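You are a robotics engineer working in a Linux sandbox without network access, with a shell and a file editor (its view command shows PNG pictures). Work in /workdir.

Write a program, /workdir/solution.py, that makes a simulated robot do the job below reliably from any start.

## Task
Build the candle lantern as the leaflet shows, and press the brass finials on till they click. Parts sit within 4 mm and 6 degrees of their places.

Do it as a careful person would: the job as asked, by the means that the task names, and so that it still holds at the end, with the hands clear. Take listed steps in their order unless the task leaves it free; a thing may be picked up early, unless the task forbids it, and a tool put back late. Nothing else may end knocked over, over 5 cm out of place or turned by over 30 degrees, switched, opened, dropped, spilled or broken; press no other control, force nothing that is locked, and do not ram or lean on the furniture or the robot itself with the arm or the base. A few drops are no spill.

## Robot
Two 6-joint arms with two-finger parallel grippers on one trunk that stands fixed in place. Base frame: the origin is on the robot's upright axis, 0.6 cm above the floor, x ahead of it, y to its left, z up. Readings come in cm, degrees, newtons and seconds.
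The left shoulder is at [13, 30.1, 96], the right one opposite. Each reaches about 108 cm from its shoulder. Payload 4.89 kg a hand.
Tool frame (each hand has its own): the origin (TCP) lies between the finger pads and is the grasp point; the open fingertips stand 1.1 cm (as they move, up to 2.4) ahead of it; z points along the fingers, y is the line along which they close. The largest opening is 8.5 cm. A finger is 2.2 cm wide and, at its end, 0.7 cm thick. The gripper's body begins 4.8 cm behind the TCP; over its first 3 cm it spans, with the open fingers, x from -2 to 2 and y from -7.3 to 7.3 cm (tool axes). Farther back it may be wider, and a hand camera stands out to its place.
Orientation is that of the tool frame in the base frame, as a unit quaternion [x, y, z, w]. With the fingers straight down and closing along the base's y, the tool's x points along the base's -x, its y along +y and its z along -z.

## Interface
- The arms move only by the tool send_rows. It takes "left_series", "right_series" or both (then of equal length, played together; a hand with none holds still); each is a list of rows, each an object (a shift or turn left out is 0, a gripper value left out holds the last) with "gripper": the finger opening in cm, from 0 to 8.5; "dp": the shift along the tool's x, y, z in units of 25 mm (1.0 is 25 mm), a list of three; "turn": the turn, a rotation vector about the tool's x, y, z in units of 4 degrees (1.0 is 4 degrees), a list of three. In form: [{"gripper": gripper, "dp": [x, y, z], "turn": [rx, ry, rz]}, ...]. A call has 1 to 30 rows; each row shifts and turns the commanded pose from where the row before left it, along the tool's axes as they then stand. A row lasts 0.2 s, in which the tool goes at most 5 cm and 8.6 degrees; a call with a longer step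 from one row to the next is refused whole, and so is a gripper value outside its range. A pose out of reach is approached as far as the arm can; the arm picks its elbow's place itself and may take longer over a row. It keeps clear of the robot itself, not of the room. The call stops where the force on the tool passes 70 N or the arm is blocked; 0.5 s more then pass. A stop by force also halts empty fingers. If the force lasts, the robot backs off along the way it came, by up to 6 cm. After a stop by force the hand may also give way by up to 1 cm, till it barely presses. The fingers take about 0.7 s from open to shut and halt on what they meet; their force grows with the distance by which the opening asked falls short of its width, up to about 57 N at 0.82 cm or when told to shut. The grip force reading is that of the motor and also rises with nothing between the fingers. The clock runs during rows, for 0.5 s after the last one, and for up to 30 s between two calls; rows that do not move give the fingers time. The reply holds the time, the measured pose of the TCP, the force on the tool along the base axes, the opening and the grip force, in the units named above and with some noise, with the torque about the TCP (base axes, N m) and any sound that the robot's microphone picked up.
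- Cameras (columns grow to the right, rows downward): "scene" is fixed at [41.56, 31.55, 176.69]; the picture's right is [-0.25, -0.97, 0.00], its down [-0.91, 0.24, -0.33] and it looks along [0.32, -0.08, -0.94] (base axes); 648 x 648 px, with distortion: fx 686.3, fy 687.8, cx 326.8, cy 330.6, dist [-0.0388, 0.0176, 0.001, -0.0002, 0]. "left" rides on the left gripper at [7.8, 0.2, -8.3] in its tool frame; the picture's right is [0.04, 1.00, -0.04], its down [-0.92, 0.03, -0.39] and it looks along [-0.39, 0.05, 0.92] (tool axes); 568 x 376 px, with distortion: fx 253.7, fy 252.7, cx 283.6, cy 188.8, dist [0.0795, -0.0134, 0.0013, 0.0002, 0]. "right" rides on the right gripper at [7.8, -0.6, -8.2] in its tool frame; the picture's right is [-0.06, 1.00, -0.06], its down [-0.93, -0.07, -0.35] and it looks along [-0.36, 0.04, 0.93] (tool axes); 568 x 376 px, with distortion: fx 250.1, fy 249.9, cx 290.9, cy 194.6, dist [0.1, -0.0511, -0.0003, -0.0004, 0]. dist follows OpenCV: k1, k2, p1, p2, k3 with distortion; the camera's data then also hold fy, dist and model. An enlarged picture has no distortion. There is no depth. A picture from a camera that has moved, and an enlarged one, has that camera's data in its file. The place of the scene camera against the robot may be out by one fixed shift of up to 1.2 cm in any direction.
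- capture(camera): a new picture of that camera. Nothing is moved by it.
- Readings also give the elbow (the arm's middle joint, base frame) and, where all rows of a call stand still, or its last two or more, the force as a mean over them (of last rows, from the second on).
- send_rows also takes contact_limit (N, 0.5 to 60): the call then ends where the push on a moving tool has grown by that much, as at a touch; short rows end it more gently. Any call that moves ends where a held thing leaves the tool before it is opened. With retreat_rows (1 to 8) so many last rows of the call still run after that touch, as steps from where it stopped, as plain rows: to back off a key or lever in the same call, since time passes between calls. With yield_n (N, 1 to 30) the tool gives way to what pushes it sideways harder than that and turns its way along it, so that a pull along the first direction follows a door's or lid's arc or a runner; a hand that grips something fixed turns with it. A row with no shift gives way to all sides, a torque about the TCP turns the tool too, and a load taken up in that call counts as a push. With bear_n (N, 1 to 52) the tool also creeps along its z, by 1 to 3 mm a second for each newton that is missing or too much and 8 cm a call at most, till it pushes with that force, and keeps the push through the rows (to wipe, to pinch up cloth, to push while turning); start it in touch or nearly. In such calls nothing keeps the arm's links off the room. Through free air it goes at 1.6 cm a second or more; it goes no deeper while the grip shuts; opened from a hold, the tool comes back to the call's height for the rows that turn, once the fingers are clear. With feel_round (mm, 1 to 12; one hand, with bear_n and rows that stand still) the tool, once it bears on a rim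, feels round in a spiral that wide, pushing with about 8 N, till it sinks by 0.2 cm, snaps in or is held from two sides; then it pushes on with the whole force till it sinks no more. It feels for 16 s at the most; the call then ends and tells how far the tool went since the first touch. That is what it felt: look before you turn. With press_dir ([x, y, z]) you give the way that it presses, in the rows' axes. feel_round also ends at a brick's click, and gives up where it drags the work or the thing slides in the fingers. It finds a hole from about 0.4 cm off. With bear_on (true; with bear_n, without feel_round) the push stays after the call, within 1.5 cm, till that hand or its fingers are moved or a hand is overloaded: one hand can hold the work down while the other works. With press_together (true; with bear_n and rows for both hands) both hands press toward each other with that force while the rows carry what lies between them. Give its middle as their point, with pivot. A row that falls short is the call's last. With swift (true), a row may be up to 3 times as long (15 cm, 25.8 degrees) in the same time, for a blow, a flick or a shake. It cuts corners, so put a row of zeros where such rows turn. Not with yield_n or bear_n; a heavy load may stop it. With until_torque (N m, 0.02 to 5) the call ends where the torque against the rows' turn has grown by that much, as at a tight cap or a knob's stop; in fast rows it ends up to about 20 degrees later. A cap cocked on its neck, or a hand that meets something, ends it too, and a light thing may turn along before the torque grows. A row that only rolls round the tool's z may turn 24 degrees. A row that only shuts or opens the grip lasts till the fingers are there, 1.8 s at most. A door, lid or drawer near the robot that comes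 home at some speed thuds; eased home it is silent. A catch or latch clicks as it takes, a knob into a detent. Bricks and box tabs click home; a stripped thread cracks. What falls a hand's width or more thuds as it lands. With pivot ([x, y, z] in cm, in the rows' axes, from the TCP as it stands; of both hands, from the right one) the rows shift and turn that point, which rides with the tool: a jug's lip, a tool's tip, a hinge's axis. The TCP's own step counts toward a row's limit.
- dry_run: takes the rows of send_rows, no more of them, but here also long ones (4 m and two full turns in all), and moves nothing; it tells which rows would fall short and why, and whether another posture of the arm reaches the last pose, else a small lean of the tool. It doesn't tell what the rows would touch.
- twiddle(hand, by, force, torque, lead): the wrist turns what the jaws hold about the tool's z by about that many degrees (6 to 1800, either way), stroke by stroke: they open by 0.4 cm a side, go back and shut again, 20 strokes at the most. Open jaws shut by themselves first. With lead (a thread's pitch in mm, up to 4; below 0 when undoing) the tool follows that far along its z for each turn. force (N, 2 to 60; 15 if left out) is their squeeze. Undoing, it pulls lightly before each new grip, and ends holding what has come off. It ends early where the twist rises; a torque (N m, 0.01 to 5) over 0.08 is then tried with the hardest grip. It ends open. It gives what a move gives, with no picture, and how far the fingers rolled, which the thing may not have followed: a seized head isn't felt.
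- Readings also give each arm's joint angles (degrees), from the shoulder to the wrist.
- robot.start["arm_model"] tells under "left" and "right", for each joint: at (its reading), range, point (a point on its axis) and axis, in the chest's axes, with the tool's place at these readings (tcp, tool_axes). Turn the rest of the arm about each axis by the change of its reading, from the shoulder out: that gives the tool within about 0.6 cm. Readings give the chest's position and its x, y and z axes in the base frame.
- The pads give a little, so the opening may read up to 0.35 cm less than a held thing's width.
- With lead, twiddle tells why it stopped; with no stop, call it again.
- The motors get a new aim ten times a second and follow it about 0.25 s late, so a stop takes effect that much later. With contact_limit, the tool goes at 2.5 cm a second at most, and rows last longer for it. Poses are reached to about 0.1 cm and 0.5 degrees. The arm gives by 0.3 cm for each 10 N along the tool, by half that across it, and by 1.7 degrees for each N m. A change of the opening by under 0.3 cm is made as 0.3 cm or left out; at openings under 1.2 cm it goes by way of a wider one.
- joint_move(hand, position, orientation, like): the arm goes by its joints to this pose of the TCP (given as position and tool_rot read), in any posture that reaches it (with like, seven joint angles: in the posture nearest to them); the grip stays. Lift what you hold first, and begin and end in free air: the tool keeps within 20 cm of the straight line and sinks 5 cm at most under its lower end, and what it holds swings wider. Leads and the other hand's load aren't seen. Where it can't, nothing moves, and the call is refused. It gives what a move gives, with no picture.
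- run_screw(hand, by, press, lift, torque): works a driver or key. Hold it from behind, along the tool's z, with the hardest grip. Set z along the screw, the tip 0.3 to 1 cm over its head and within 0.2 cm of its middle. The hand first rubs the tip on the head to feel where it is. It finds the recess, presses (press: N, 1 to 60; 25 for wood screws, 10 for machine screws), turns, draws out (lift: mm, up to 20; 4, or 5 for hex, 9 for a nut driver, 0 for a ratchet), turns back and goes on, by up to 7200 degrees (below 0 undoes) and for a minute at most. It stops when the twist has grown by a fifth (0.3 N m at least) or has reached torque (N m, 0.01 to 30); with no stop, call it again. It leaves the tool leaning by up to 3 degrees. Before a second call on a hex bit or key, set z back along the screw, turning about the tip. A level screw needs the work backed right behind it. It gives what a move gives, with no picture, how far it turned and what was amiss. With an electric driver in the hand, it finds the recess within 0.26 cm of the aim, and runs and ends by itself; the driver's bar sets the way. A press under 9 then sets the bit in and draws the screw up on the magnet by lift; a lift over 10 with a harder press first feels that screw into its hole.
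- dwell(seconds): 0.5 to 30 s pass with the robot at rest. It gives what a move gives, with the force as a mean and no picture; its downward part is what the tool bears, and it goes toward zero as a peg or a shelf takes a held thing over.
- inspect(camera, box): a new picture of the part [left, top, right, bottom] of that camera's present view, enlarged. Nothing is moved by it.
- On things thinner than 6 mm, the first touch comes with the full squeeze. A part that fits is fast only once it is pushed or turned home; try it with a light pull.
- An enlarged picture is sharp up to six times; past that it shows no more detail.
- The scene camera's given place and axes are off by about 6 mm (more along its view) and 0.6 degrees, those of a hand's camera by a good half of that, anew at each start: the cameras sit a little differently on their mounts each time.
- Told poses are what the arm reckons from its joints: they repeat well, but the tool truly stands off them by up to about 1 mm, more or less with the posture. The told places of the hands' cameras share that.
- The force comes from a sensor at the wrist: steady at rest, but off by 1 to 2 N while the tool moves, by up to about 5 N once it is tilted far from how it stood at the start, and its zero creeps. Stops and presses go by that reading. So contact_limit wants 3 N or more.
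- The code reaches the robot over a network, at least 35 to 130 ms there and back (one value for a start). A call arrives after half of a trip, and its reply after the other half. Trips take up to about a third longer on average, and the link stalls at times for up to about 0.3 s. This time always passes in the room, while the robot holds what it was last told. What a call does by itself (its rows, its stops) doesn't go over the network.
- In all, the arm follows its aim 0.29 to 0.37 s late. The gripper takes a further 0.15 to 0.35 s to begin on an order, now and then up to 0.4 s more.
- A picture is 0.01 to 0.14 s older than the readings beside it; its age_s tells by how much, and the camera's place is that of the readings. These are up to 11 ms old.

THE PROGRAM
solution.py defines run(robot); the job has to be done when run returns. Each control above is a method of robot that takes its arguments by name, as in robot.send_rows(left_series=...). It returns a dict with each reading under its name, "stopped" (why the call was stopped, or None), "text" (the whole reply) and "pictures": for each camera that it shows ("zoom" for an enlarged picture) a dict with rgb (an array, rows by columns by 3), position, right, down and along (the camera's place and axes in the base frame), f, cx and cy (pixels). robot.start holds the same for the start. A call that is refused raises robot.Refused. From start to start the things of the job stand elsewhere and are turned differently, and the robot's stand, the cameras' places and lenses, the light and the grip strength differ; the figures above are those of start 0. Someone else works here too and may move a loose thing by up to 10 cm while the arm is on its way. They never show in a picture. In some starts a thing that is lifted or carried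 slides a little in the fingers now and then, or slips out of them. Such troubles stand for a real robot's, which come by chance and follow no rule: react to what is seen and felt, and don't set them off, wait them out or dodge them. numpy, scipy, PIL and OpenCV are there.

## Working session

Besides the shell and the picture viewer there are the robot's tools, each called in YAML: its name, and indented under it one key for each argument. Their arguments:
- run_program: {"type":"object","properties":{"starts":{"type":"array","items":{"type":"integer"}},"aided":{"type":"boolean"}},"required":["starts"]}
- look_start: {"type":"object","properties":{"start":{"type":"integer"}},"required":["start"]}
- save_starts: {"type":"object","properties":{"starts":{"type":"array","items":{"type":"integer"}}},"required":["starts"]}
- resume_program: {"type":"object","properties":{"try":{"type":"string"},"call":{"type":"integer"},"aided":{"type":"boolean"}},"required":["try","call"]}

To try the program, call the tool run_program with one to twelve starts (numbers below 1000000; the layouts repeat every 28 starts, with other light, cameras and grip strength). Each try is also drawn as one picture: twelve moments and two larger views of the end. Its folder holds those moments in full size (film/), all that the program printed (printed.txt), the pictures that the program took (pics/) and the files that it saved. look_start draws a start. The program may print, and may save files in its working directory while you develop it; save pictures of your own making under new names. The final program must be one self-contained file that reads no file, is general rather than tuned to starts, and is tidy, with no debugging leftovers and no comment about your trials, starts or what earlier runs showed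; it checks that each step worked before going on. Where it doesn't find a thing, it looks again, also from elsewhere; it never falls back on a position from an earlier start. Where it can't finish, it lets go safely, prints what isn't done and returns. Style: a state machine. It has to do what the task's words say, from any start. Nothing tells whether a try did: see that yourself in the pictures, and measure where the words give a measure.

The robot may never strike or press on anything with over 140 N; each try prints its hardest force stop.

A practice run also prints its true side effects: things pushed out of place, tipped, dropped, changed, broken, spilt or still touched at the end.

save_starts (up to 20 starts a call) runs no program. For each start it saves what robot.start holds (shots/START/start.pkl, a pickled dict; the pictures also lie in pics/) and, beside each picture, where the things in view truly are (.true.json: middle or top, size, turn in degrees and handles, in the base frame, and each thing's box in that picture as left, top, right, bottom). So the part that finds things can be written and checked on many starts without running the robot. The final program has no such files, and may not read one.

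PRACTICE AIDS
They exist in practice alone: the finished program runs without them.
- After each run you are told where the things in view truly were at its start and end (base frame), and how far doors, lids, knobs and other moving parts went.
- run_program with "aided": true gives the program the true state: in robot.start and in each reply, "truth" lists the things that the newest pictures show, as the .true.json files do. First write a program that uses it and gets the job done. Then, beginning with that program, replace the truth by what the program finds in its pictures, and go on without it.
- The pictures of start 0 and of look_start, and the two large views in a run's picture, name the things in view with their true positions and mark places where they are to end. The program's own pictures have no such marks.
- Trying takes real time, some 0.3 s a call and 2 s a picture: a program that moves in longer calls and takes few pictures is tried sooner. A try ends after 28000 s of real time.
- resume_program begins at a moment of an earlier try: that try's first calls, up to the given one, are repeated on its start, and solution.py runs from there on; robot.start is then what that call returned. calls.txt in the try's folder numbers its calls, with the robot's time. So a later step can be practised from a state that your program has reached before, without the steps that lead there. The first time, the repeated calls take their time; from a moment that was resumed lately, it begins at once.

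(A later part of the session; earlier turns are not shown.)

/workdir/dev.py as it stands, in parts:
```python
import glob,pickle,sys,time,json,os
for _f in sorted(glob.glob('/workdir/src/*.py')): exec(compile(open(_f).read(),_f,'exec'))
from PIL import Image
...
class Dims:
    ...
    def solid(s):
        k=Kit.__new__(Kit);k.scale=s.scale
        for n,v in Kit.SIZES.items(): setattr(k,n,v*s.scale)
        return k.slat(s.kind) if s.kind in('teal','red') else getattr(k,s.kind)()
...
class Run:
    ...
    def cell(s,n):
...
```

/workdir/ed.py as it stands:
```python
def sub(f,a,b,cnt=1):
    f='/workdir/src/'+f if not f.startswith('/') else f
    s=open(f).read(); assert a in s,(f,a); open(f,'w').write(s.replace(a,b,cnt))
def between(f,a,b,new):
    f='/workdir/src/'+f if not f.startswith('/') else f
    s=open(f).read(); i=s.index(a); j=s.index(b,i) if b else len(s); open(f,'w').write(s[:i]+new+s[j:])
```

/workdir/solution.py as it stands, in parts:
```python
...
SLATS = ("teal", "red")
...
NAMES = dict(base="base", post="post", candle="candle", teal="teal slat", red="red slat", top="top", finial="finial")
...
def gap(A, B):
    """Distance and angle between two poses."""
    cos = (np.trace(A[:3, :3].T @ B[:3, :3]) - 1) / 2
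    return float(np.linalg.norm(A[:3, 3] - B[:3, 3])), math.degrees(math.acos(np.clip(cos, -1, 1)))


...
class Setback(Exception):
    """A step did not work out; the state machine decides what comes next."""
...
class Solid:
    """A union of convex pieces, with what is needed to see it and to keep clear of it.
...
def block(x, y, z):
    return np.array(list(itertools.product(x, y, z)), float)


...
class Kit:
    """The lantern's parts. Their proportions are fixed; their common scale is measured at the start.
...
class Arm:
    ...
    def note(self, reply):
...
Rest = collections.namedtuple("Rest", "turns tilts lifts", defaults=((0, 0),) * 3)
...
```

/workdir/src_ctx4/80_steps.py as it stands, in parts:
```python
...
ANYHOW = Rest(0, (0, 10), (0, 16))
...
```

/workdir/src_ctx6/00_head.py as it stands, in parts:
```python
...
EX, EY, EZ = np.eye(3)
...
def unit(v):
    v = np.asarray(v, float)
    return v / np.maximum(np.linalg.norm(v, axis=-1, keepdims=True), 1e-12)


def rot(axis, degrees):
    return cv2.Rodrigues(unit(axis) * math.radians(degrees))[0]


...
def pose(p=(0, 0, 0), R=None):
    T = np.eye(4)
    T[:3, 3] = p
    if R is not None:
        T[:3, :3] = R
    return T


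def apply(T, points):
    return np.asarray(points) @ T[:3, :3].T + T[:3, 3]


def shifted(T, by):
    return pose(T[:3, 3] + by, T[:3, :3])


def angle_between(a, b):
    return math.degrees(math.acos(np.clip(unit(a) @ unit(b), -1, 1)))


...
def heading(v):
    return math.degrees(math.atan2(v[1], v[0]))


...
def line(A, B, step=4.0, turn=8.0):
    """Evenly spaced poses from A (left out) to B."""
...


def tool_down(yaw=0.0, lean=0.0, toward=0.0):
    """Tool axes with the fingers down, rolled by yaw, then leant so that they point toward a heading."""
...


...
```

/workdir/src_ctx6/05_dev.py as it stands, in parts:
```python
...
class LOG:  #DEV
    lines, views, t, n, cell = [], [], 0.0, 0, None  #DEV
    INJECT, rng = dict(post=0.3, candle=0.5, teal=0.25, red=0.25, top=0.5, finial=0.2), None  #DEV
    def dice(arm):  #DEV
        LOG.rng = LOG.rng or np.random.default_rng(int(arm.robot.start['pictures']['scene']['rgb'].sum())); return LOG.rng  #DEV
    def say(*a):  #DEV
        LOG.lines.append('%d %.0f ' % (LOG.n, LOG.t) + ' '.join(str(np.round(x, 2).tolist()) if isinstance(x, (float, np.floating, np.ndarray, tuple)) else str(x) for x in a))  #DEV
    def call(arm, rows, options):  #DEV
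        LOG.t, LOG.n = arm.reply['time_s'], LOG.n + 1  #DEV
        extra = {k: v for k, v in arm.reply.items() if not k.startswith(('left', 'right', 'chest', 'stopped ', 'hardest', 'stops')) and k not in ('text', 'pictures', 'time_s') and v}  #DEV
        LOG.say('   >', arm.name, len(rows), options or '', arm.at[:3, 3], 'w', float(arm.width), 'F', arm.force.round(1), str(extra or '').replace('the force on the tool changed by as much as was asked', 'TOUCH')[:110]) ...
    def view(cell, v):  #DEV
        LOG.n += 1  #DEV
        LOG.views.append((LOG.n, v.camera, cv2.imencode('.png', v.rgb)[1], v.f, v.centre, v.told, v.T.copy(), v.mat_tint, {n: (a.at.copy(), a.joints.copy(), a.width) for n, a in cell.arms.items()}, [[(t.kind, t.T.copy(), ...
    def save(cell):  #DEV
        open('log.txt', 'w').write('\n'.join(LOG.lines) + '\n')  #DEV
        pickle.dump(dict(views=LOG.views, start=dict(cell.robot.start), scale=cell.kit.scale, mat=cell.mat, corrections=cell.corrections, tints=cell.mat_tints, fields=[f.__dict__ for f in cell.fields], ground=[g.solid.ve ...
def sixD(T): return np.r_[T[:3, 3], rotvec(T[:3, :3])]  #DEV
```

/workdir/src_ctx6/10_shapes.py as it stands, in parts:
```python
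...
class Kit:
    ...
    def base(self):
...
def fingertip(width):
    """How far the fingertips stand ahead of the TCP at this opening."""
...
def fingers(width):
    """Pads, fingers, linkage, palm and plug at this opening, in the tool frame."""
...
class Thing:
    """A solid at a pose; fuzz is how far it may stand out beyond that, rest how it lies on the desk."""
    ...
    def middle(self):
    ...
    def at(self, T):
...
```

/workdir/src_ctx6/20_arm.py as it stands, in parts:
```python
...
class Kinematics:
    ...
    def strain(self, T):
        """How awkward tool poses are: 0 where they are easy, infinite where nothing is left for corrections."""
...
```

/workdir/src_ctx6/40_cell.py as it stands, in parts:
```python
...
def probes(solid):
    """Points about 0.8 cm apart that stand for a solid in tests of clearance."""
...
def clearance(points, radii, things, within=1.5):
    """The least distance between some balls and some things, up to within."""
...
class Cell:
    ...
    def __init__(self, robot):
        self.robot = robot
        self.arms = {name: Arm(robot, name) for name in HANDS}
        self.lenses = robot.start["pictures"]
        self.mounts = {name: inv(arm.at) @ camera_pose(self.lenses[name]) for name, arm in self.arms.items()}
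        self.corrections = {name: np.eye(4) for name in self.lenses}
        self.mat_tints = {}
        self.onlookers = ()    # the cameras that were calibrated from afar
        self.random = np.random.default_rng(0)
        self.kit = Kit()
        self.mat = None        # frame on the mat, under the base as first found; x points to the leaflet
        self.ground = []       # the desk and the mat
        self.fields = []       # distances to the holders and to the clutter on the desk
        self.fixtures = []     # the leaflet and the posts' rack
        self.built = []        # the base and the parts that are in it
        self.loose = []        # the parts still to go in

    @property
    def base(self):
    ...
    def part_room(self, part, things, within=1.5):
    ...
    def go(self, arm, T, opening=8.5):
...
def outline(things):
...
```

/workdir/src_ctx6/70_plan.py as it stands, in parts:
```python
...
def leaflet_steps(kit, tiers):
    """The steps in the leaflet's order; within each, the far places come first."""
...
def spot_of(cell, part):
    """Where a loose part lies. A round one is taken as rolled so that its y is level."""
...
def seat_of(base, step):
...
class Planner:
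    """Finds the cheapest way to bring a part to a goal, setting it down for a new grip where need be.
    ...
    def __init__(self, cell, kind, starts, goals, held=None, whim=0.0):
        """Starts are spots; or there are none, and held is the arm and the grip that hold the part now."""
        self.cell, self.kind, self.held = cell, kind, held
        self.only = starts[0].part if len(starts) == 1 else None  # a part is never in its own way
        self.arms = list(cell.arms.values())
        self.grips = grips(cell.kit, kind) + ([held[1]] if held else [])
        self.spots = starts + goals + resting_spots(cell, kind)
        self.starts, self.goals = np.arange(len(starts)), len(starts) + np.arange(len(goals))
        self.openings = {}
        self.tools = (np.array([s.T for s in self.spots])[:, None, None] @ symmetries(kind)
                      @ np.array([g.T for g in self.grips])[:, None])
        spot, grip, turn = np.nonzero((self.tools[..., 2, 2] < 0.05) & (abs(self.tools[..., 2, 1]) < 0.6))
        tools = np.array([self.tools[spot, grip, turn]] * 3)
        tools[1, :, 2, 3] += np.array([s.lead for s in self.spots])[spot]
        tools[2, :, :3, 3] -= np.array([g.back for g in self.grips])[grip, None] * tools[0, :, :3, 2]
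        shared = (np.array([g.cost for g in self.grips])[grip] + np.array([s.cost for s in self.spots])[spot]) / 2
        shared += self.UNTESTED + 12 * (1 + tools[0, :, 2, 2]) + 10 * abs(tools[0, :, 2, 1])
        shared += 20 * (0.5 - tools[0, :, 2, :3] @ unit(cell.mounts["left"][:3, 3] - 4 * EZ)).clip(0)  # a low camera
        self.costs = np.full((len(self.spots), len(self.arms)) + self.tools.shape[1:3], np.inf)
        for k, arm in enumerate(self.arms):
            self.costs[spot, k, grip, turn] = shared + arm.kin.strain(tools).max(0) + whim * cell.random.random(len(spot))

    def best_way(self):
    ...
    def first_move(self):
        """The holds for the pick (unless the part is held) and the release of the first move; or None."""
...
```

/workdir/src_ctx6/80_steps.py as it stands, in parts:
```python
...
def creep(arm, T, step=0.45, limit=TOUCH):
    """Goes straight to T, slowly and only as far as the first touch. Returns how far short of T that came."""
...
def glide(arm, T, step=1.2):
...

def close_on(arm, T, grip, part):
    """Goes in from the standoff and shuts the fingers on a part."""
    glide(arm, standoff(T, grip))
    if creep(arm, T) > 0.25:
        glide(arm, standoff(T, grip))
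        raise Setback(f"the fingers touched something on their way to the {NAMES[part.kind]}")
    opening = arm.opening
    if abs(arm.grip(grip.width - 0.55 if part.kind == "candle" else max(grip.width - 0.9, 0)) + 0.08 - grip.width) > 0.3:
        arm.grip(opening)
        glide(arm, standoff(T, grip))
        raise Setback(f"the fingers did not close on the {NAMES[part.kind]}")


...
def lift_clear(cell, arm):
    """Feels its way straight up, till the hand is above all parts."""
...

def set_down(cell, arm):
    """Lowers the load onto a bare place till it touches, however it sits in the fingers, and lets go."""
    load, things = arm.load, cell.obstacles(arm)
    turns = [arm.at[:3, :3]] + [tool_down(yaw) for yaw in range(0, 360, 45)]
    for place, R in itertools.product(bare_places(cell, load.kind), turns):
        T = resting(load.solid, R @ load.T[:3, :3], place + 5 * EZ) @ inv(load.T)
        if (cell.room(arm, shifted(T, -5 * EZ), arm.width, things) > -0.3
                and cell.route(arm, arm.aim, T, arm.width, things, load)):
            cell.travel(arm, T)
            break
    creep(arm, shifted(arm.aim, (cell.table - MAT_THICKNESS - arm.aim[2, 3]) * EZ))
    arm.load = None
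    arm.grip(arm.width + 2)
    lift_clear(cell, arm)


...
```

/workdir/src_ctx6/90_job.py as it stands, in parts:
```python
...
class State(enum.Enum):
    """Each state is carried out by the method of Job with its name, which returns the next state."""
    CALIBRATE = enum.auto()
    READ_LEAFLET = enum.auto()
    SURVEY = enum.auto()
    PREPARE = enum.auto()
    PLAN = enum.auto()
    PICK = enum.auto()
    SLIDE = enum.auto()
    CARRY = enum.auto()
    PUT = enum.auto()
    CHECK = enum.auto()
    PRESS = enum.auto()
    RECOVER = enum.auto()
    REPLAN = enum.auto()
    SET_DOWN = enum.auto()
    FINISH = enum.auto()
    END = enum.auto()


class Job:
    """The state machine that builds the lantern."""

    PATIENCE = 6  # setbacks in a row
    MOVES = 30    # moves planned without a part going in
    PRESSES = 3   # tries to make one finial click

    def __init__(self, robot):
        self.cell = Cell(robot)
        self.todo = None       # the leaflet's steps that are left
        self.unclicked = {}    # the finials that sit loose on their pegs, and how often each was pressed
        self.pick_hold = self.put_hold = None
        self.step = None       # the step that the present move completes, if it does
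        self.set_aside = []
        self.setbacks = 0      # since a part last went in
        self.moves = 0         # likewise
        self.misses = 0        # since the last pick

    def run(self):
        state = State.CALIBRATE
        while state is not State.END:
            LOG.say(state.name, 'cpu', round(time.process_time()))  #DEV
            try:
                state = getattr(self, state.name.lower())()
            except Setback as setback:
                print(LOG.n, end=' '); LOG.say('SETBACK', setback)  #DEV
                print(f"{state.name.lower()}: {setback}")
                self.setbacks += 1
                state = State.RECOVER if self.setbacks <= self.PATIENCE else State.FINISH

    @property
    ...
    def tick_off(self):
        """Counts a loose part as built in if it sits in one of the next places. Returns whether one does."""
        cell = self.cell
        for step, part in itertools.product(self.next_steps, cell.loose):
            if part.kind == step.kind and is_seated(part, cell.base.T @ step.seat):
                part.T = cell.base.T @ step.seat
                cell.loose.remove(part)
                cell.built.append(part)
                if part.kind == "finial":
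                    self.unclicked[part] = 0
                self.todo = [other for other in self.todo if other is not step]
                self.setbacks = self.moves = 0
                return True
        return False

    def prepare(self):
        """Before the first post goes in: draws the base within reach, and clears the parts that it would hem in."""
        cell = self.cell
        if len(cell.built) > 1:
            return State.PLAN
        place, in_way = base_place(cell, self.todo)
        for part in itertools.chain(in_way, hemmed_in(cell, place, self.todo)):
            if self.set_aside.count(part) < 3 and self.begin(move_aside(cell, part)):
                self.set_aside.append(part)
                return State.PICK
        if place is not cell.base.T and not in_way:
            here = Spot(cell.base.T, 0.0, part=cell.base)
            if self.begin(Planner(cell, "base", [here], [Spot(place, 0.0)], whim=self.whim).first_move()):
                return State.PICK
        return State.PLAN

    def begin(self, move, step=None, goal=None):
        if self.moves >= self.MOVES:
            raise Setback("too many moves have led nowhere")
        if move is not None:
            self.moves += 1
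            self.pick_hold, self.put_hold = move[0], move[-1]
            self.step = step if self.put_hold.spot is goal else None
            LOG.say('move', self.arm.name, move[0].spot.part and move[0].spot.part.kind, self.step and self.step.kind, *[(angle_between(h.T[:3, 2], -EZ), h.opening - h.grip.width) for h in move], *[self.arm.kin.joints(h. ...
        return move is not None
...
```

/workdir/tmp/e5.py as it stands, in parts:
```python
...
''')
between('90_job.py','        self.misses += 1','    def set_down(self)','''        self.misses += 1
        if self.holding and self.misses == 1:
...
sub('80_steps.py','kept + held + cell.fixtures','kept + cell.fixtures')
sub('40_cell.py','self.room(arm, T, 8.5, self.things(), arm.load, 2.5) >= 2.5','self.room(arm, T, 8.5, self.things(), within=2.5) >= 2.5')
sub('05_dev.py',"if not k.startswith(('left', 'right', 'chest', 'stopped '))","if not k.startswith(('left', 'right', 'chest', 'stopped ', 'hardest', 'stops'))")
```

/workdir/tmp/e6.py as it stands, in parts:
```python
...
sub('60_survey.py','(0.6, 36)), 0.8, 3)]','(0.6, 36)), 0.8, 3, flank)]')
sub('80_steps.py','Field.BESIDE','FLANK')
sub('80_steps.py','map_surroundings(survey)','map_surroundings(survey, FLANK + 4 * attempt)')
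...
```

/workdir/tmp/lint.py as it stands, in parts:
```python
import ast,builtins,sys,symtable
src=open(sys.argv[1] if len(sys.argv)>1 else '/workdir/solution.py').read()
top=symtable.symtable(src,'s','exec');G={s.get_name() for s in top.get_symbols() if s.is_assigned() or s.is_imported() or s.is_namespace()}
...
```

```bash
cd /workdir && cat >> src/70_plan.py <<'E'


def ways_out(cell, part):
    """The level shifts that would take a cramped part into the open and not to the desk's edge, the best first."""
    things, options = cell.things(but=part), []
    front = cell.ground[-1].solid.vertices[:, 0].min()

    def room(shift):
        moved = part.at(shifted(part.T, shift + 0.3 * EZ))
        return cell.part_room(moved, things, 4) if cell.part_room(moved, cell.ground) > -0.3 else -np.inf

    at_first, x = room(0), apply(inv(cell.mat), part.middle)[0]
    if at_first > 2.5 or outline([part])[:, 2].min() > cell.table + 3:
        return []
    for yaw in range(0, 360, 15):
        way = cell.base.T[:3, :3] @ rot(EZ, yaw) @ EX
        for length in range(1, 15):
            free = room(length * way)
            if free < min(at_first, 0.4) - 0.15 or x + length * way @ cell.mat[:3, 0] < min(x - 0.5, front + 5):
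                break
            if free > at_first + 1.5 and length % 2:
                options.append((0.2 * length - free, length * way))
    return [shift for _, shift in sorted(options, key=lambda option: option[0])]


def nudge_stroke(cell, part):
    """An arm, and the tool poses between which its shut fingertips push a part into the open; or None."""
    things, points = cell.things(but=part), apply(part.T, probes(part.solid)) - part.middle
    for shift, aside in itertools.product(ways_out(cell, part), (0, -0.6, 0.6, -1.1, 1.1)):
        way, across = unit(shift), np.cross(EZ, unit(shift))
        behind = 1.9 - (points[abs(points @ across - aside) < 1.6] @ way).min(initial=0)
        for lean, side, roll in itertools.product((0, 15, 25, 35, 45), range(0, 360, 90), (90, -90, 0, 180)):
            R = tool_down(heading(way) + roll, lean, heading(way) + side)
            start = pose(part.middle + aside * across - behind * way - fingertip(0) * R[:, 2], R)
            start[2, 3] = part.middle[2] + points[:, 2].min() + 0.2 - (fingers(0).vertices @ R[2]).min()
            end = shifted(start, shift + 0.8 * way)
            for arm in cell.arms.values():
                if (arm.kin.strain(np.array([start, end])).max() < np.inf
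                        and all(cell.room(arm, shifted(start, z * EZ), 0, things + [part]) > 0.1 for z in range(5))
                        and all(cell.room(arm, T, 0, things) > 0.1 for T in line(start, end, 1.0))):
                    return arm, start, end
    return None
E
cat > tmp/fmc.py <<'E'
from dev import *
# coverage of poses against the base's sides
r=Run(30);c=r.cell(734);k=c.kit;built=c.built
allsteps=leaflet_steps(c.kit,('teal','red'))
def test(tag,p):
    steps=allsteps[len(c.built)-1:]
    for n in range(3):
        t0=time.time();P=Planner(c,p.kind,[spot_of(c,p)],[seat_of(c.base.T,steps[0])]);m=P.first_move();t1=time.time()
        if m: print(tag,n,'way',len(P.way),flush=True);return
        s=nudge_stroke(c,p)
        print(tag,n,'nudge',s and (s[0].name,round(angle_between(s[1][:3,2],-EZ)),(inv(c.base.T)[:3,:3]@(s[2]-s[1])[:3,3]).round(1)),round(t1-t0,1),round(time.time()-t1,1),flush=True)
        if not s: return
        d=(s[2]-s[1])[:3,3];p.T=shifted(p.T,d-0.8*unit(d))
test('orig',c.loose[0])
for kind,nb,cases in (('finial',len(built),[(180,0,95),(180,45,95),(180,90,95),(180,150,95),(90,25,95),(90,90,95),(0,0,95),(0,90,95)]),('post',3,[(180,90,90),(90,80,90),(0,90,90),(180,20,90)]),('teal',7,[(180,90,90),(180,0,90),(90,90,90),(0,90,90),(180,45,90)]),('candle',5,[(180,90,90),(90,90,90),(0,90,90)])):
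  c.built=built[:nb]
  for side,yaw,tilt in cases:
    p=Thing(k.solids[kind],np.eye(4),kind);c.loose=[p]
    R=rot(EZ,180+yaw)@rot(EX if kind=='teal' else EY,tilt);v=p.solid.vertices@R.T
    T=pose((k.base_half+0.02-v[:,0].min(),-1.5-(R@p.solid.centre)[1],-k.base_height-v[:,2].min()),R)
    p.T=c.base.T@pose(R=rot(EZ,side))@T;p.T[2,3]=c.table-v[:,2].min()
    test((kind,side,yaw,tilt),p)
E
./py tmp/fmc.py
```

```text
orig 0 nudge ('left', 35, array([-3.6, 13.3,  0. ])) 12.4 63.5
orig 1 way 2
('finial', 180, 0, 95) 0 nudge ('left', 25, array([ 0. , 11.8,  0. ])) 1.5 53.6
('finial', 180, 0, 95) 1 way 4
('finial', 180, 45, 95) 0 nudge ('left', 35, array([-3.1, 11.4,  0. ])) 1.5 54.8
('finial', 180, 45, 95) 1 way 2
('finial', 180, 90, 95) 0 nudge ('left', 25, array([-3.1, 11.4,  0. ])) 1.7 52.7
('finial', 180, 90, 95) 1 way 2
('finial', 180, 150, 95) 0 nudge ('left', 25, array([-3.1, 11.4,  0. ])) 1.6 54.5
('finial', 180, 150, 95) 1 way 2
('finial', 90, 25, 95) 0 nudge ('left', 25, array([-13.8,   0. ,   0. ])) 1.0 36.9
('finial', 90, 25, 95) 1 way 4
('finial', 90, 90, 95) 0 nudge ('left', 35, array([-13.8,   0. ,   0. ])) 0.9 40.0
('finial', 90, 90, 95) 1 way 4
('finial', 0, 0, 95) 0 nudge None 1.0 6.2
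('finial', 0, 90, 95) 0 nudge None 0.8 6.7
('post', 180, 90, 90) 0 nudge None 0.5 33.8
('post', 90, 80, 90) 0 nudge None 0.1 18.8
('post', 0, 90, 90) 0 nudge None 0.1 3.3
('post', 180, 20, 90) 0 way 2
('teal', 180, 90, 90) 0 nudge ('left', 35, array([-3.6, 13.3,  0. ])) 0.4 36.0
('teal', 180, 90, 90) 1 way 4
('teal', 180, 0, 90) 0 way 4
('teal', 90, 90, 90) 0 nudge None 0.2 23.0
('teal', 0, 90, 90) 0 nudge None 0.2 4.8
('teal', 180, 45, 90) 0 way 4
('candle', 180, 90, 90) 0 way 4
('candle', 90, 90, 90) 0 way 4
('candle', 0, 90, 90) 0 nudge None 0.2 2.7
```

```bash
cd /workdir && python3 - <<'E'
exec(open('ed.py').read())
sub('70_plan.py','for length in range(1, 15):','for length in range(1, 18):')
sub('70_plan.py','''    for shift, aside in itertools.product(ways_out(cell, part), (0, -0.6, 0.6, -1.1, 1.1)):
        way, across = unit(shift), np.cross(EZ, unit(shift))
        behind = 1.9 - (points[abs(points @ across - aside) < 1.6] @ way).min(initial=0)
        for lean, side, roll in itertools.product((0, 15, 25, 35, 45), range(0, 360, 90), (90, -90, 0, 180)):
            R = tool_down(heading(way) + roll, lean, heading(way) + side)
            start = pose(part.middle + aside * across - behind * way - fingertip(0) * R[:, 2], R)
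            start[2, 3] = part.middle[2] + points[:, 2].min() + 0.2 - (fingers(0).vertices @ R[2]).min()
''','''    for shift, aside in itertools.product(ways_out(cell, part), sorted(np.linspace(-3, 3, 11), key=abs)):
        way, across = unit(shift), np.cross(EZ, unit(shift))
        off = abs(points @ across - aside)
        tip = part.middle + aside * across + ((points[off < 1.6] @ way).min(initial=0) - 1.9) * way
        tip[2] += points[:, 2].min() + 0.2
        if off.min() > 0.3 or clearance(tip[None], 0.0, things) < 0.9:
            continue
        for lean, side, roll in itertools.product((10, 25, 35, 50), range(0, 360, 45), (90, -90, 0, 180)):
            R = tool_down(heading(way) + roll, lean, heading(way) + side)
            start = pose(tip - np.r_[fingertip(0) * R[:2, 2], (fingers(0).vertices @ R[2]).min()], R)
''')
E
./py tmp/fmc.py
```

```text
orig 0 nudge ('left', 25, array([-4.9,  8.5,  0. ])) 11.3 0.4
orig 1 way 2
('finial', 180, 0, 95) 0 nudge ('left', 25, array([-4.9,  8.5,  0. ])) 1.2 0.4
('finial', 180, 0, 95) 1 way 4
('finial', 180, 45, 95) 0 nudge ('left', 35, array([-3.1, 11.4,  0. ])) 1.4 0.6
('finial', 180, 45, 95) 1 way 2
('finial', 180, 90, 95) 0 nudge ('left', 25, array([-3.1, 11.4,  0. ])) 1.6 0.4
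('finial', 180, 90, 95) 1 way 2
('finial', 180, 150, 95) 0 nudge ('left', 35, array([-4.9, -8.5,  0. ])) 1.6 0.5
('finial', 180, 150, 95) 1 way 2
('finial', 90, 25, 95) 0 nudge ('left', 50, array([-13.3,   3.6,   0. ])) 0.9 0.4
('finial', 90, 25, 95) 1 way 4
('finial', 90, 90, 95) 0 nudge ('left', 35, array([-13.3,   3.6,   0. ])) 0.9 0.3
('finial', 90, 90, 95) 1 way 4
('finial', 0, 0, 95) 0 nudge None 0.9 4.2
('finial', 0, 90, 95) 0 nudge None 0.8 4.3
('post', 180, 90, 90) 0 nudge ('left', 50, array([-2.9, -5. ,  0. ])) 0.5 3.1
('post', 180, 90, 90) 1 way 2
('post', 90, 80, 90) 0 nudge ('left', 50, array([-8.5,  4.9,  0. ])) 0.1 1.7
('post', 90, 80, 90) 1 way 4
('post', 0, 90, 90) 0 nudge None 0.1 0.7
('post', 180, 20, 90) 0 way 2
('teal', 180, 90, 90) 0 nudge ('left', 50, array([-4.1, -4.1,  0. ])) 0.4 0.8
('teal', 180, 90, 90) 1 way 4
('teal', 180, 0, 90) 0 way 4
('teal', 90, 90, 90) 0 nudge ('left', 50, array([-8.5,  4.9,  0. ])) 0.2 0.6
('teal', 90, 90, 90) 1 way 4
('teal', 0, 90, 90) 0 nudge None 0.2 0.9
('teal', 180, 45, 90) 0 way 4
('candle', 180, 90, 90) 0 way 4
('candle', 90, 90, 90) 0 way 4
('candle', 0, 90, 90) 0 nudge None 0.2 0.2
```

```bash
cd /workdir && python3 - <<'E'
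exec(open('ed.py').read())
sub('05_dev.py',"dict(post=0.3, candle=0.5, teal=0.25, red=0.25, top=0.5, finial=0.2), None","dict(), None")
sub('70_plan.py','''            free = room(length * way)
            if free < min(at_first, 0.4) - 0.15 or x + length * way @ cell.mat[:3, 0] < min(x - 0.5, front + 5):
                break
            if free > at_first + 1.5 and length % 2:
                options.append((0.2 * length - free, length * way))
''','''            free, nearer = room(length * way), -length * way @ cell.mat[:3, 0]
            if free < min(at_first, 0.4) - 0.15 or nearer > max(x - front - 5, 0.5):
                break
            if free > at_first + 1.5 and length % 2:
                options.append((0.2 * length + 0.2 * max(nearer, 0) - free, length * way))
''')
sub('70_plan.py','''  # a low camera
''','''  # a low camera
        for T in cell.misgrips:
            offset = inv(T) @ tools[0]
            shared += 50 * (np.linalg.norm(offset[:, :3, 3], axis=1) < 5) * (abs(offset[:, 1, 1]) > 0.9)
''')
sub('40_cell.py','''        self.loose = []        # the parts still to go in
''','''        self.loose = []        # the parts still to go in
        self.misgrips = []     # the tool poses at which the fingers lately failed to take a part
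''')
sub('90_job.py','''    SLIDE = enum.auto()
''','''    SLIDE = enum.auto()
    NUDGE = enum.auto()
''')
sub('90_job.py','''    PRESSES = 3 ''','''    NUDGES = 4    # likewise
    PRESSES = 3 ''')
sub('90_job.py','''        self.moves = 0         # likewise
''','''        self.moves = 0         # likewise
        self.nudges = 0        # likewise
''')
sub('90_job.py','''                self.setbacks = self.moves = 0
''','''                self.setbacks = self.moves = self.nudges = 0
                cell.misgrips.clear()
''')
sub('90_job.py','''                return State.PICK
        raise Setback(f"there is no way to bring a {NAMES[kind]} to its place")
''','''                return State.PICK
        return State.NUDGE

    def nudge(self):
        """Pushes a part into the open if, after a second look, it still lies too near something to be gripped."""
        cell, kind = self.cell, self.todo[0].kind
        for part in cell.loose if self.setbacks and self.nudges < self.NUDGES else ():
            if part.kind == kind and (stroke := nudge_stroke(cell, part)):
                LOG.say('nudge', stroke[0].name, sixD(stroke[1]), sixD(stroke[2]))  #DEV
                self.nudges += 1
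                push_along(cell, *stroke)
                cell.loose.remove(part)
                return State.SURVEY
        raise Setback(f"there is no way to bring a {NAMES[kind]} to its place")
''')
sub('90_job.py','''        close_on(arm, T, grip, part)
''','''        cell.misgrips.append(T)
        close_on(arm, T, grip, part)
        cell.misgrips.pop()
''')
sub('80_steps.py','''def set_down(cell, arm):''','''def push_along(cell, arm, start, end):
    """Lowers the shut fingertips to start, feels its way to end and draws them back."""
    cell.go(arm, shifted(start, 4 * EZ), 0)
    if creep(arm, start):
        glide(arm, shifted(arm.aim, 0.4 * EZ))
    creep(arm, shifted(end, (arm.aim[2, 3] - end[2, 3]) * EZ), 0.3)
    glide(arm, shifted(arm.aim, unit(start[:3, 3] - end[:3, 3])))
    lift_clear(cell, arm)


def set_down(cell, arm):''')
E
cat > tmp/resume.py <<'E'
"usage: resume.py RUN N  -> solution.py that takes up the state of that run at call N (dev only)"
from dev import *
import zlib,base64
r=Run(sys.argv[1]);n=int(sys.argv[2]);L=r.L;v=r.V[max(k for k in r.V if k<=n)]
st=dict(L['start']);st['pictures']={k:dict(p,rgb=np.zeros_like(p['rgb'])) for k,p in st['pictures'].items()}
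kinds=[k for k,_,_ in v[9][1] if k in SLATS]
tiers=tuple(sys.argv[3].split(',')) if len(sys.argv)>3 else (('red','teal') if kinds[:1]==['red'] else ('teal','red'))
def plain(x):
    if isinstance(x,np.ndarray): return ('A',x.shape,str(x.dtype),x.tobytes())
    if isinstance(x,np.generic): return x.item()
    if isinstance(x,dict): return {k:plain(y) for k,y in x.items()}
    if isinstance(x,(list,tuple)): return [plain(y) for y in x]
    return x
blob=base64.b64encode(zlib.compress(repr(plain(dict(start=st,scale=L['scale'],mat=L['mat'],corr=L['corrections'],tints=L['tints'],ground=L['ground'],things=v[9],tiers=tiers))).encode())).decode()
src=''.join(open(f).read() for f in sorted(glob.glob('src/*.py'))).replace('        state = State.CALIBRATE\n','        state = State.RECOVER\n')
src+='''

def unplain(x):
    if isinstance(x,tuple): return np.frombuffer(x[3],x[2]).reshape(x[1]).copy()
    if isinstance(x,dict): return {k:unplain(y) for k,y in x.items()}
    if isinstance(x,list): return [unplain(y) for y in x]
    return x
def run(robot):
    import zlib,base64,ast
    D=unplain(ast.literal_eval(zlib.decompress(base64.b64decode(%r)).decode()))
    class Proxy:
        start=D['start']
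        def __getattr__(s,k): return getattr(robot,k)
    job=Job(Proxy());c=job.cell;now=robot.dwell(seconds=0.5);LOG.n=%d
    for a in c.arms.values(): a.note(now);a.aim=a.at.copy();a.opening=min(a.width,8.5)
    c.kit=Kit(D['scale']);c.mat=D['mat'];c.corrections=D['corr'];c.mat_tints=D['tints'];c.onlookers=('scene',)
    c.ground=[Thing(Solid([(g,'')],spacing=20),c.mat) for g in D['ground']]
    sol=dict(c.kit.solids,leaflet=Solid([(block((-21,21),(0,29.7),(-.2,0)),"")],spacing=.8))
    c.fixtures,c.built,c.loose=[[Thing(sol[k],T,k,rest=r and (ANYHOW if r[2][1]>10 else Rest(*[tuple(x) if isinstance(x,list) else x for x in r]))) for k,T,r in g] for g in D['things']]
    class F:
        def distance(s,p): return np.full(len(p),9.0)
    c.fields=[F()]
    steps=leaflet_steps(c.kit,D['tiers'])
    job.todo=[s for s in steps if not any(t.kind==s.kind and gap(t.T,c.base.T@s.seat)[0]<.5 for t in c.built)];job.setbacks=1
    try:
%s
        job.run()
    except Exception: traceback.print_exc(file=sys.stdout)
    finally: LOG.save(c)
'''%(blob,n+1,'\n'.join('        '+l for l in (open(os.environ['PRE']).read().splitlines() if 'PRE' in os.environ else ['pass'])))
open('solution.py','w').write(src);print(len(src))
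E
./py tmp/resume.py 023_start30 632; sed -n 630,634p runs/023_start30/calls.txt; grep -n "^Rest\|^ANYHOW" src/*.py
```

```text
155151
630 1424.6 s send_rows
631 1426.0 s send_rows
632 1428.9 s send_rows
633 1432.0 s send_rows
634 1434.5 s send_rows
src/60_survey.py:5:Rest = collections.namedtuple("Rest", "turns tilts lifts", defaults=((0, 0),) * 3)
```

resume_program:
  try: "023_start30"
  call: 632

```text
start 30: the program ran to its end; ended at 1796 s after 165 calls; force stops 0; side effects: none; picture: runs/024_start30/film.png
truly, at the start (base frame, cm): grooved post middle [96.6, 29.6, 83.5], turned 77.0 degrees; grooved post middle [95.3, 23.8, 83.5], turned 77.0 degrees; grooved post middle [90.3, 31.0, 83.5], turned 77.0 degrees; grooved post middle [88.9, 25.2, 83.5], turned 77.0 degrees; teal slat middle [72.7, -26.2, 79.0], turned -103.0 degrees; teal slat middle [80.0, 30.3, 79.0], turned 77.0 degrees; teal slat middle [82.6, -28.5, 79.0], turned 77.0 degrees; teal slat middle [76.0, -27.0, 79.0], turned -103.0 degrees; red slat middle [83.3, 29.5, 79.0], turned 77.0 degrees; red slat middle [67.6, -27.0, 79.0], turned -99.0 degrees; red slat middle [85.9, -29.2, 79.0], turned -103.0 degrees; red slat middle [79.3, -27.7, 79.0], turned 77.0 degrees; pillar candle middle [85.1, 16.2, 80.6], turned -91.0 degrees; lantern top middle [69.5, -10.9, 81.3], turned 150.0 degrees; brass finial middle [85.8, 36.3, 77.7], turned 97.0 degrees; brass finial middle [73.2, 3.4, 77.7], turned -178.0 degrees
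truly, at the end (base frame, cm): grooved post middle [81.6, 7.6, 83.7], turned -103.0 degrees; grooved post middle [91.7, 5.2, 83.7], turned 78.0 degrees; grooved post middle [89.4, -4.9, 83.7], turned 77.0 degrees; grooved post middle [79.2, -2.6, 83.7], turned 77.0 degrees; teal slat middle [80.4, 2.5, 81.4], turned -104.0 degrees; teal slat middle [84.3, -3.7, 81.4], turned -13.0 degrees; teal slat middle [90.5, 0.2, 81.4], turned -103.0 degrees; teal slat middle [86.6, 6.4, 81.4], turned -13.0 degrees; red slat middle [84.3, -3.8, 85.9], turned 167.0 degrees; red slat middle [86.6, 6.4, 85.9], turned 167.0 degrees; red slat middle [90.5, 0.1, 85.9], turned 77.0 degrees; red slat middle [80.4, 2.5, 85.9], turned -103.0 degrees; pillar candle middle [85.5, 1.4, 83.0], turned -92.0 degrees; lantern top middle [85.5, 1.3, 91.9], turned -103.0 degrees; brass finial middle [79.2, -2.6, 90.6], turned 173.0 degrees; brass finial middle [81.6, 7.6, 90.6], turned -136.0 degrees
731 carry: the part slipped out of the fingers
The lantern is built, and all four finials clicked.
t 1796 n 797 cpu 65
```

```bash
cd /workdir && grep -v '^\S* \S*    >\|refit\|lantern\|press ' runs/024_start30/log.txt | cut -c1-220 | head -60; grep -A10 "nudge" runs/024_start30/log.txt | cut -c1-160
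```

```text
633 0 RECOVER cpu 2
634 1433 SURVEY cpu 2
654 1463 likeliest [0.33, -1.0] [0.33, -0.94] [0.29, -0.94] [0.34, -0.95]
654 1463   freer finial 0.73 0.8 [0.01, -0.11, 0.51, -36.35, -0.52, 24.83]
654 1463 stock 0 [('finial', [-9.2, -1.5, 1.6], (0.82, 488, 0.73, False))] [('finial', (0.41, 442, -0.83, False))]
661 1491 closer finial 3 0.97 [-10.18, -1.92, 0.84, 57.33, 48.6, 129.92]
661 1491 PREPARE cpu 18
661 1491 PLAN cpu 18
661 1491 NUDGE cpu 22
661 1491 nudge left [75.04, -0.96, 79.66, -23.39, 156.86, -20.92] [72.76, 6.5, 79.66, -23.39, 156.86, -20.92]
666 1521 SURVEY cpu 23
685 1549 likeliest [0.31, -0.99] [0.32, -1.0] [0.36, -0.95] [0.31, -0.95]
685 1549 stock 0 [('finial', [-10.1, 1.3, 1.1], (0.94, 450, 0.75, False))] []
692 1571 closer finial 3 0.97 [-11.17, 0.7, 0.95, 48.45, 82.77, 94.16]
692 1571 PREPARE cpu 31
692 1571 PLAN cpu 31
692 1571 NUDGE cpu 33
692 1571 nudge left [75.67, 2.39, 79.61, -22.04, 147.79, -28.04] [73.97, 7.93, 79.61, -22.04, 147.79, -28.04]
697 1595 SURVEY cpu 34
716 1626 likeliest [0.36, -1.01] [0.36, -1.01] [0.38, -0.95] [0.4, -0.94]
716 1626 stock 0 [('finial', [-10.2, 1.7, 1.1], (0.92, 481, 0.75, False))] []
722 1646 closer finial 3 0.97 [-11.36, 1.2, 0.96, 51.8, 81.02, 90.5]
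722 1646 PREPARE cpu 43
722 1646 PLAN cpu 43
722 1646 move right finial None [26.58, 0.7] [20.0, 1.8] [27.0, 53.0, 76.0, 155.0, 97.0, 14.0] [30.0, 66.0, 44.0, 128.0, 80.0, -29.0] [-1.67, 0.0, 0.9, 0.0, 70.0, 0.0]
722 1646 PICK cpu 47
726 1664   colour 0.95 0.55
730 1671 CARRY cpu 48
731 1675 SETBACK the part slipped out of the fingers
731 1675 RECOVER cpu 48
732 1677 SURVEY cpu 48
753 1709 likeliest [0.34, -0.98] [0.34, -0.98] [0.3, -0.93] [0.35, -0.94]
753 1709 stock 0 [('finial', [-5.9, 20.7, 1.0], (0.96, 376, 0.73, False))] []
759 1727 closer finial 3 0.97 [-5.02, 19.93, 0.95, 38.44, -91.28, -107.15]
759 1727 PREPARE cpu 56
759 1727 PLAN cpu 56
759 1727 move left finial None [9.07, 0.7] [0.0, 1.8] [6.0, 59.0, 51.0, 105.0, 97.0, 39.0] [11.0, 47.0, 75.0, 123.0, 90.0, 11.0] [0.0, -1.56, 1.27, 0.0, 127.28, 127.28]
759 1727 PICK cpu 60
761 1735   colour 0.91 0.81
765 1742 CARRY cpu 60
768 1746 PUT cpu 61
770 1749 put [0.0, -0.01, -0.01] [0.02, 0.32]
772 1752 PREPARE cpu 61
772 1752 PLAN cpu 61
772 1752 move left finial finial [20.0, 1.8] [70.0, 1.8] [4.0, 46.0, 82.0, 129.0, 70.0, -86.0] [27.0, 55.0, 83.0, 202.0, 131.0, -162.0] [1.67, 0.0, 2.12, -0.0, -110.0, -0.0]
772 1752 PICK cpu 61
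775 1759   colour 0.91 0.8
779 1765 CARRY cpu 61
782 1771 PUT cpu 63
784 1775 put [0.03, 0.06, -0.09] [0.11, 0.29]
786 1778 CHECK cpu 63
788 1778 PLAN cpu 64
788 1778 PRESS cpu 64
788 1778 presser left 0.0 [15.0, 51.0, 46.0, 97.0, 90.0, -9.0]
795 1792 PLAN cpu 65
795 1792 FINISH cpu 65
661 1491 nudge left [75.04, -0.96, 79.66, -23.39, 156.86, -20.92] [72.76, 6.5, 79.66, -23.39, 156.86, -20.92]
662 1502    > left 19  [75.0, -1.03, 83.57] w 0.0 F [-0.1, -0.9, -1.3] 
663 1505    > left 10 {'contact_limit': 6.0} [75.02, -0.91, 79.69] w 0.0 F [0.5, -0.7, -1.0] 
664 1512    > left 28 {'contact_limit': 6.0} [72.66, 6.67, 79.74] w 0.0 F [0.3, -0.7, -1.1] 
665 1512    > left 2  [72.95, 5.71, 79.73] w 0.0 F [-0.6, -0.5, -1.3] 
666 1521    > left 19 {'contact_limit': 15.0} [72.93, 5.71, 98.84] w 0.0 F [0.0, -0.1, -2.0] 
666 1521 SURVEY cpu 23
667 1524    > left 13  [91.02, 39.33, 109.41] w 8.51 F [-0.5, -0.4, -0.8] 
669 1527    > left 9  [89.53, 41.04, 99.25] w 8.51 F [-0.5, -2.0, -0.1] 
671 1529    > left 7  [79.23, 29.63, 98.5] w 8.51 F [-1.1, -1.6, 0.5] 
673 1531    > left 6  [76.54, 16.58, 98.47] w 8.51 F [-1.0, -1.6, 0.7] 
--
692 1571 nudge left [75.67, 2.39, 79.61, -22.04, 147.79, -28.04] [73.97, 7.93, 79.61, -22.04, 147.79, -28.04]
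693 1581    > left 26  [75.7, 2.39, 83.64] w 0.0 F [0.6, -0.8, -1.1] 
694 1584    > left 10 {'contact_limit': 6.0} [75.6, 2.34, 79.59] w 0.0 F [0.6, -1.7, -0.5] 
695 1586    > left 21 {'contact_limit': 6.0} [75.16, 3.8, 79.98] w 0.0 F [0.0, -0.9, 0.0] {'stopped': "stopped in row 8 (left hand): TOUCH; the commanded pose n
696 1587    > left 2  [75.5, 2.86, 79.97] w 0.0 F [-0.3, -1.7, -1.4] 
697 1595    > left 19 {'contact_limit': 15.0} [75.48, 2.88, 98.71] w 0.0 F [0.1, -0.8, -1.5] 
697 1595 SURVEY cpu 34
698 1598    > left 13  [91.03, 39.36, 109.27] w 8.48 F [-0.4, -0.7, -1.2] 
700 1605    > left 28  [88.8, 38.08, 100.56] w 8.48 F [-0.5, -0.5, -0.8] 
702 1607    > left 6  [77.6, 26.99, 99.71] w 8.48 F [-0.4, -1.3, -1.4] 
704 1609    > left 6  [74.19, 12.03, 100.59] w 8.48 F [-1.0, -1.3, -0.4] 
```

```bash
cd /workdir && python3 - <<'E'
exec(open('ed.py').read())
sub('70_plan.py','for shift, aside in itertools.product(ways_out(cell, part), sorted(np.linspace(-3, 3, 11), key=abs)):','for aside, shift in itertools.product(sorted(np.linspace(-3, 3, 15), key=abs), ways_out(cell, part)):')
E
cat > mk.sh <<'E'
#!/bin/bash
# mk.sh [final]
cd /workdir
if [ "$1" = final ]; then cat src/*.py | grep -v '#DEV$' > solution.py; else cat src/*.py > solution.py; fi
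python3 -m py_compile solution.py && wc -l solution.py
E
chmod +x mk.sh; ./py tmp/fmc.py | grep nudge; ./mk.sh
```

```text
('finial', 180, 0, 95) 0 nudge ('left', 25, array([-0. , 11.8,  0. ])) 1.8 0.4
('finial', 180, 45, 95) 0 nudge ('left', 25, array([-0. , 11.8,  0. ])) 3.4 0.5
('finial', 180, 90, 95) 0 nudge ('left', 35, array([-0. , 11.8,  0. ])) 1.9 0.6
('finial', 180, 150, 95) 0 nudge ('left', 25, array([-0. , 11.8,  0. ])) 2.3 0.4
('finial', 90, 25, 95) 0 nudge ('left', 25, array([-15.8,   0. ,   0. ])) 1.5 0.5
('finial', 90, 90, 95) 0 nudge ('left', 35, array([-15.8,   0. ,   0. ])) 1.0 0.6
('finial', 0, 0, 95) 0 nudge None 1.0 6.8
('finial', 0, 90, 95) 0 nudge None 0.9 7.9
('post', 180, 90, 90) 0 nudge ('left', 25, array([-3.1, 11.4,  0. ])) 0.6 2.0
('post', 90, 80, 90) 0 nudge ('left', 25, array([-17.8,   0. ,   0. ])) 0.2 1.5
('post', 0, 90, 90) 0 nudge None 0.2 1.2
('teal', 180, 90, 90) 0 nudge ('left', 25, array([ 0. , 13.8,  0. ])) 0.5 0.3
('teal', 90, 90, 90) 0 nudge ('left', 25, array([-17.8,   0. ,   0. ])) 0.2 0.2
('teal', 0, 90, 90) 0 nudge None 0.2 0.8
('candle', 0, 90, 90) 0 nudge None 0.3 0.2
2604 solution.py
```

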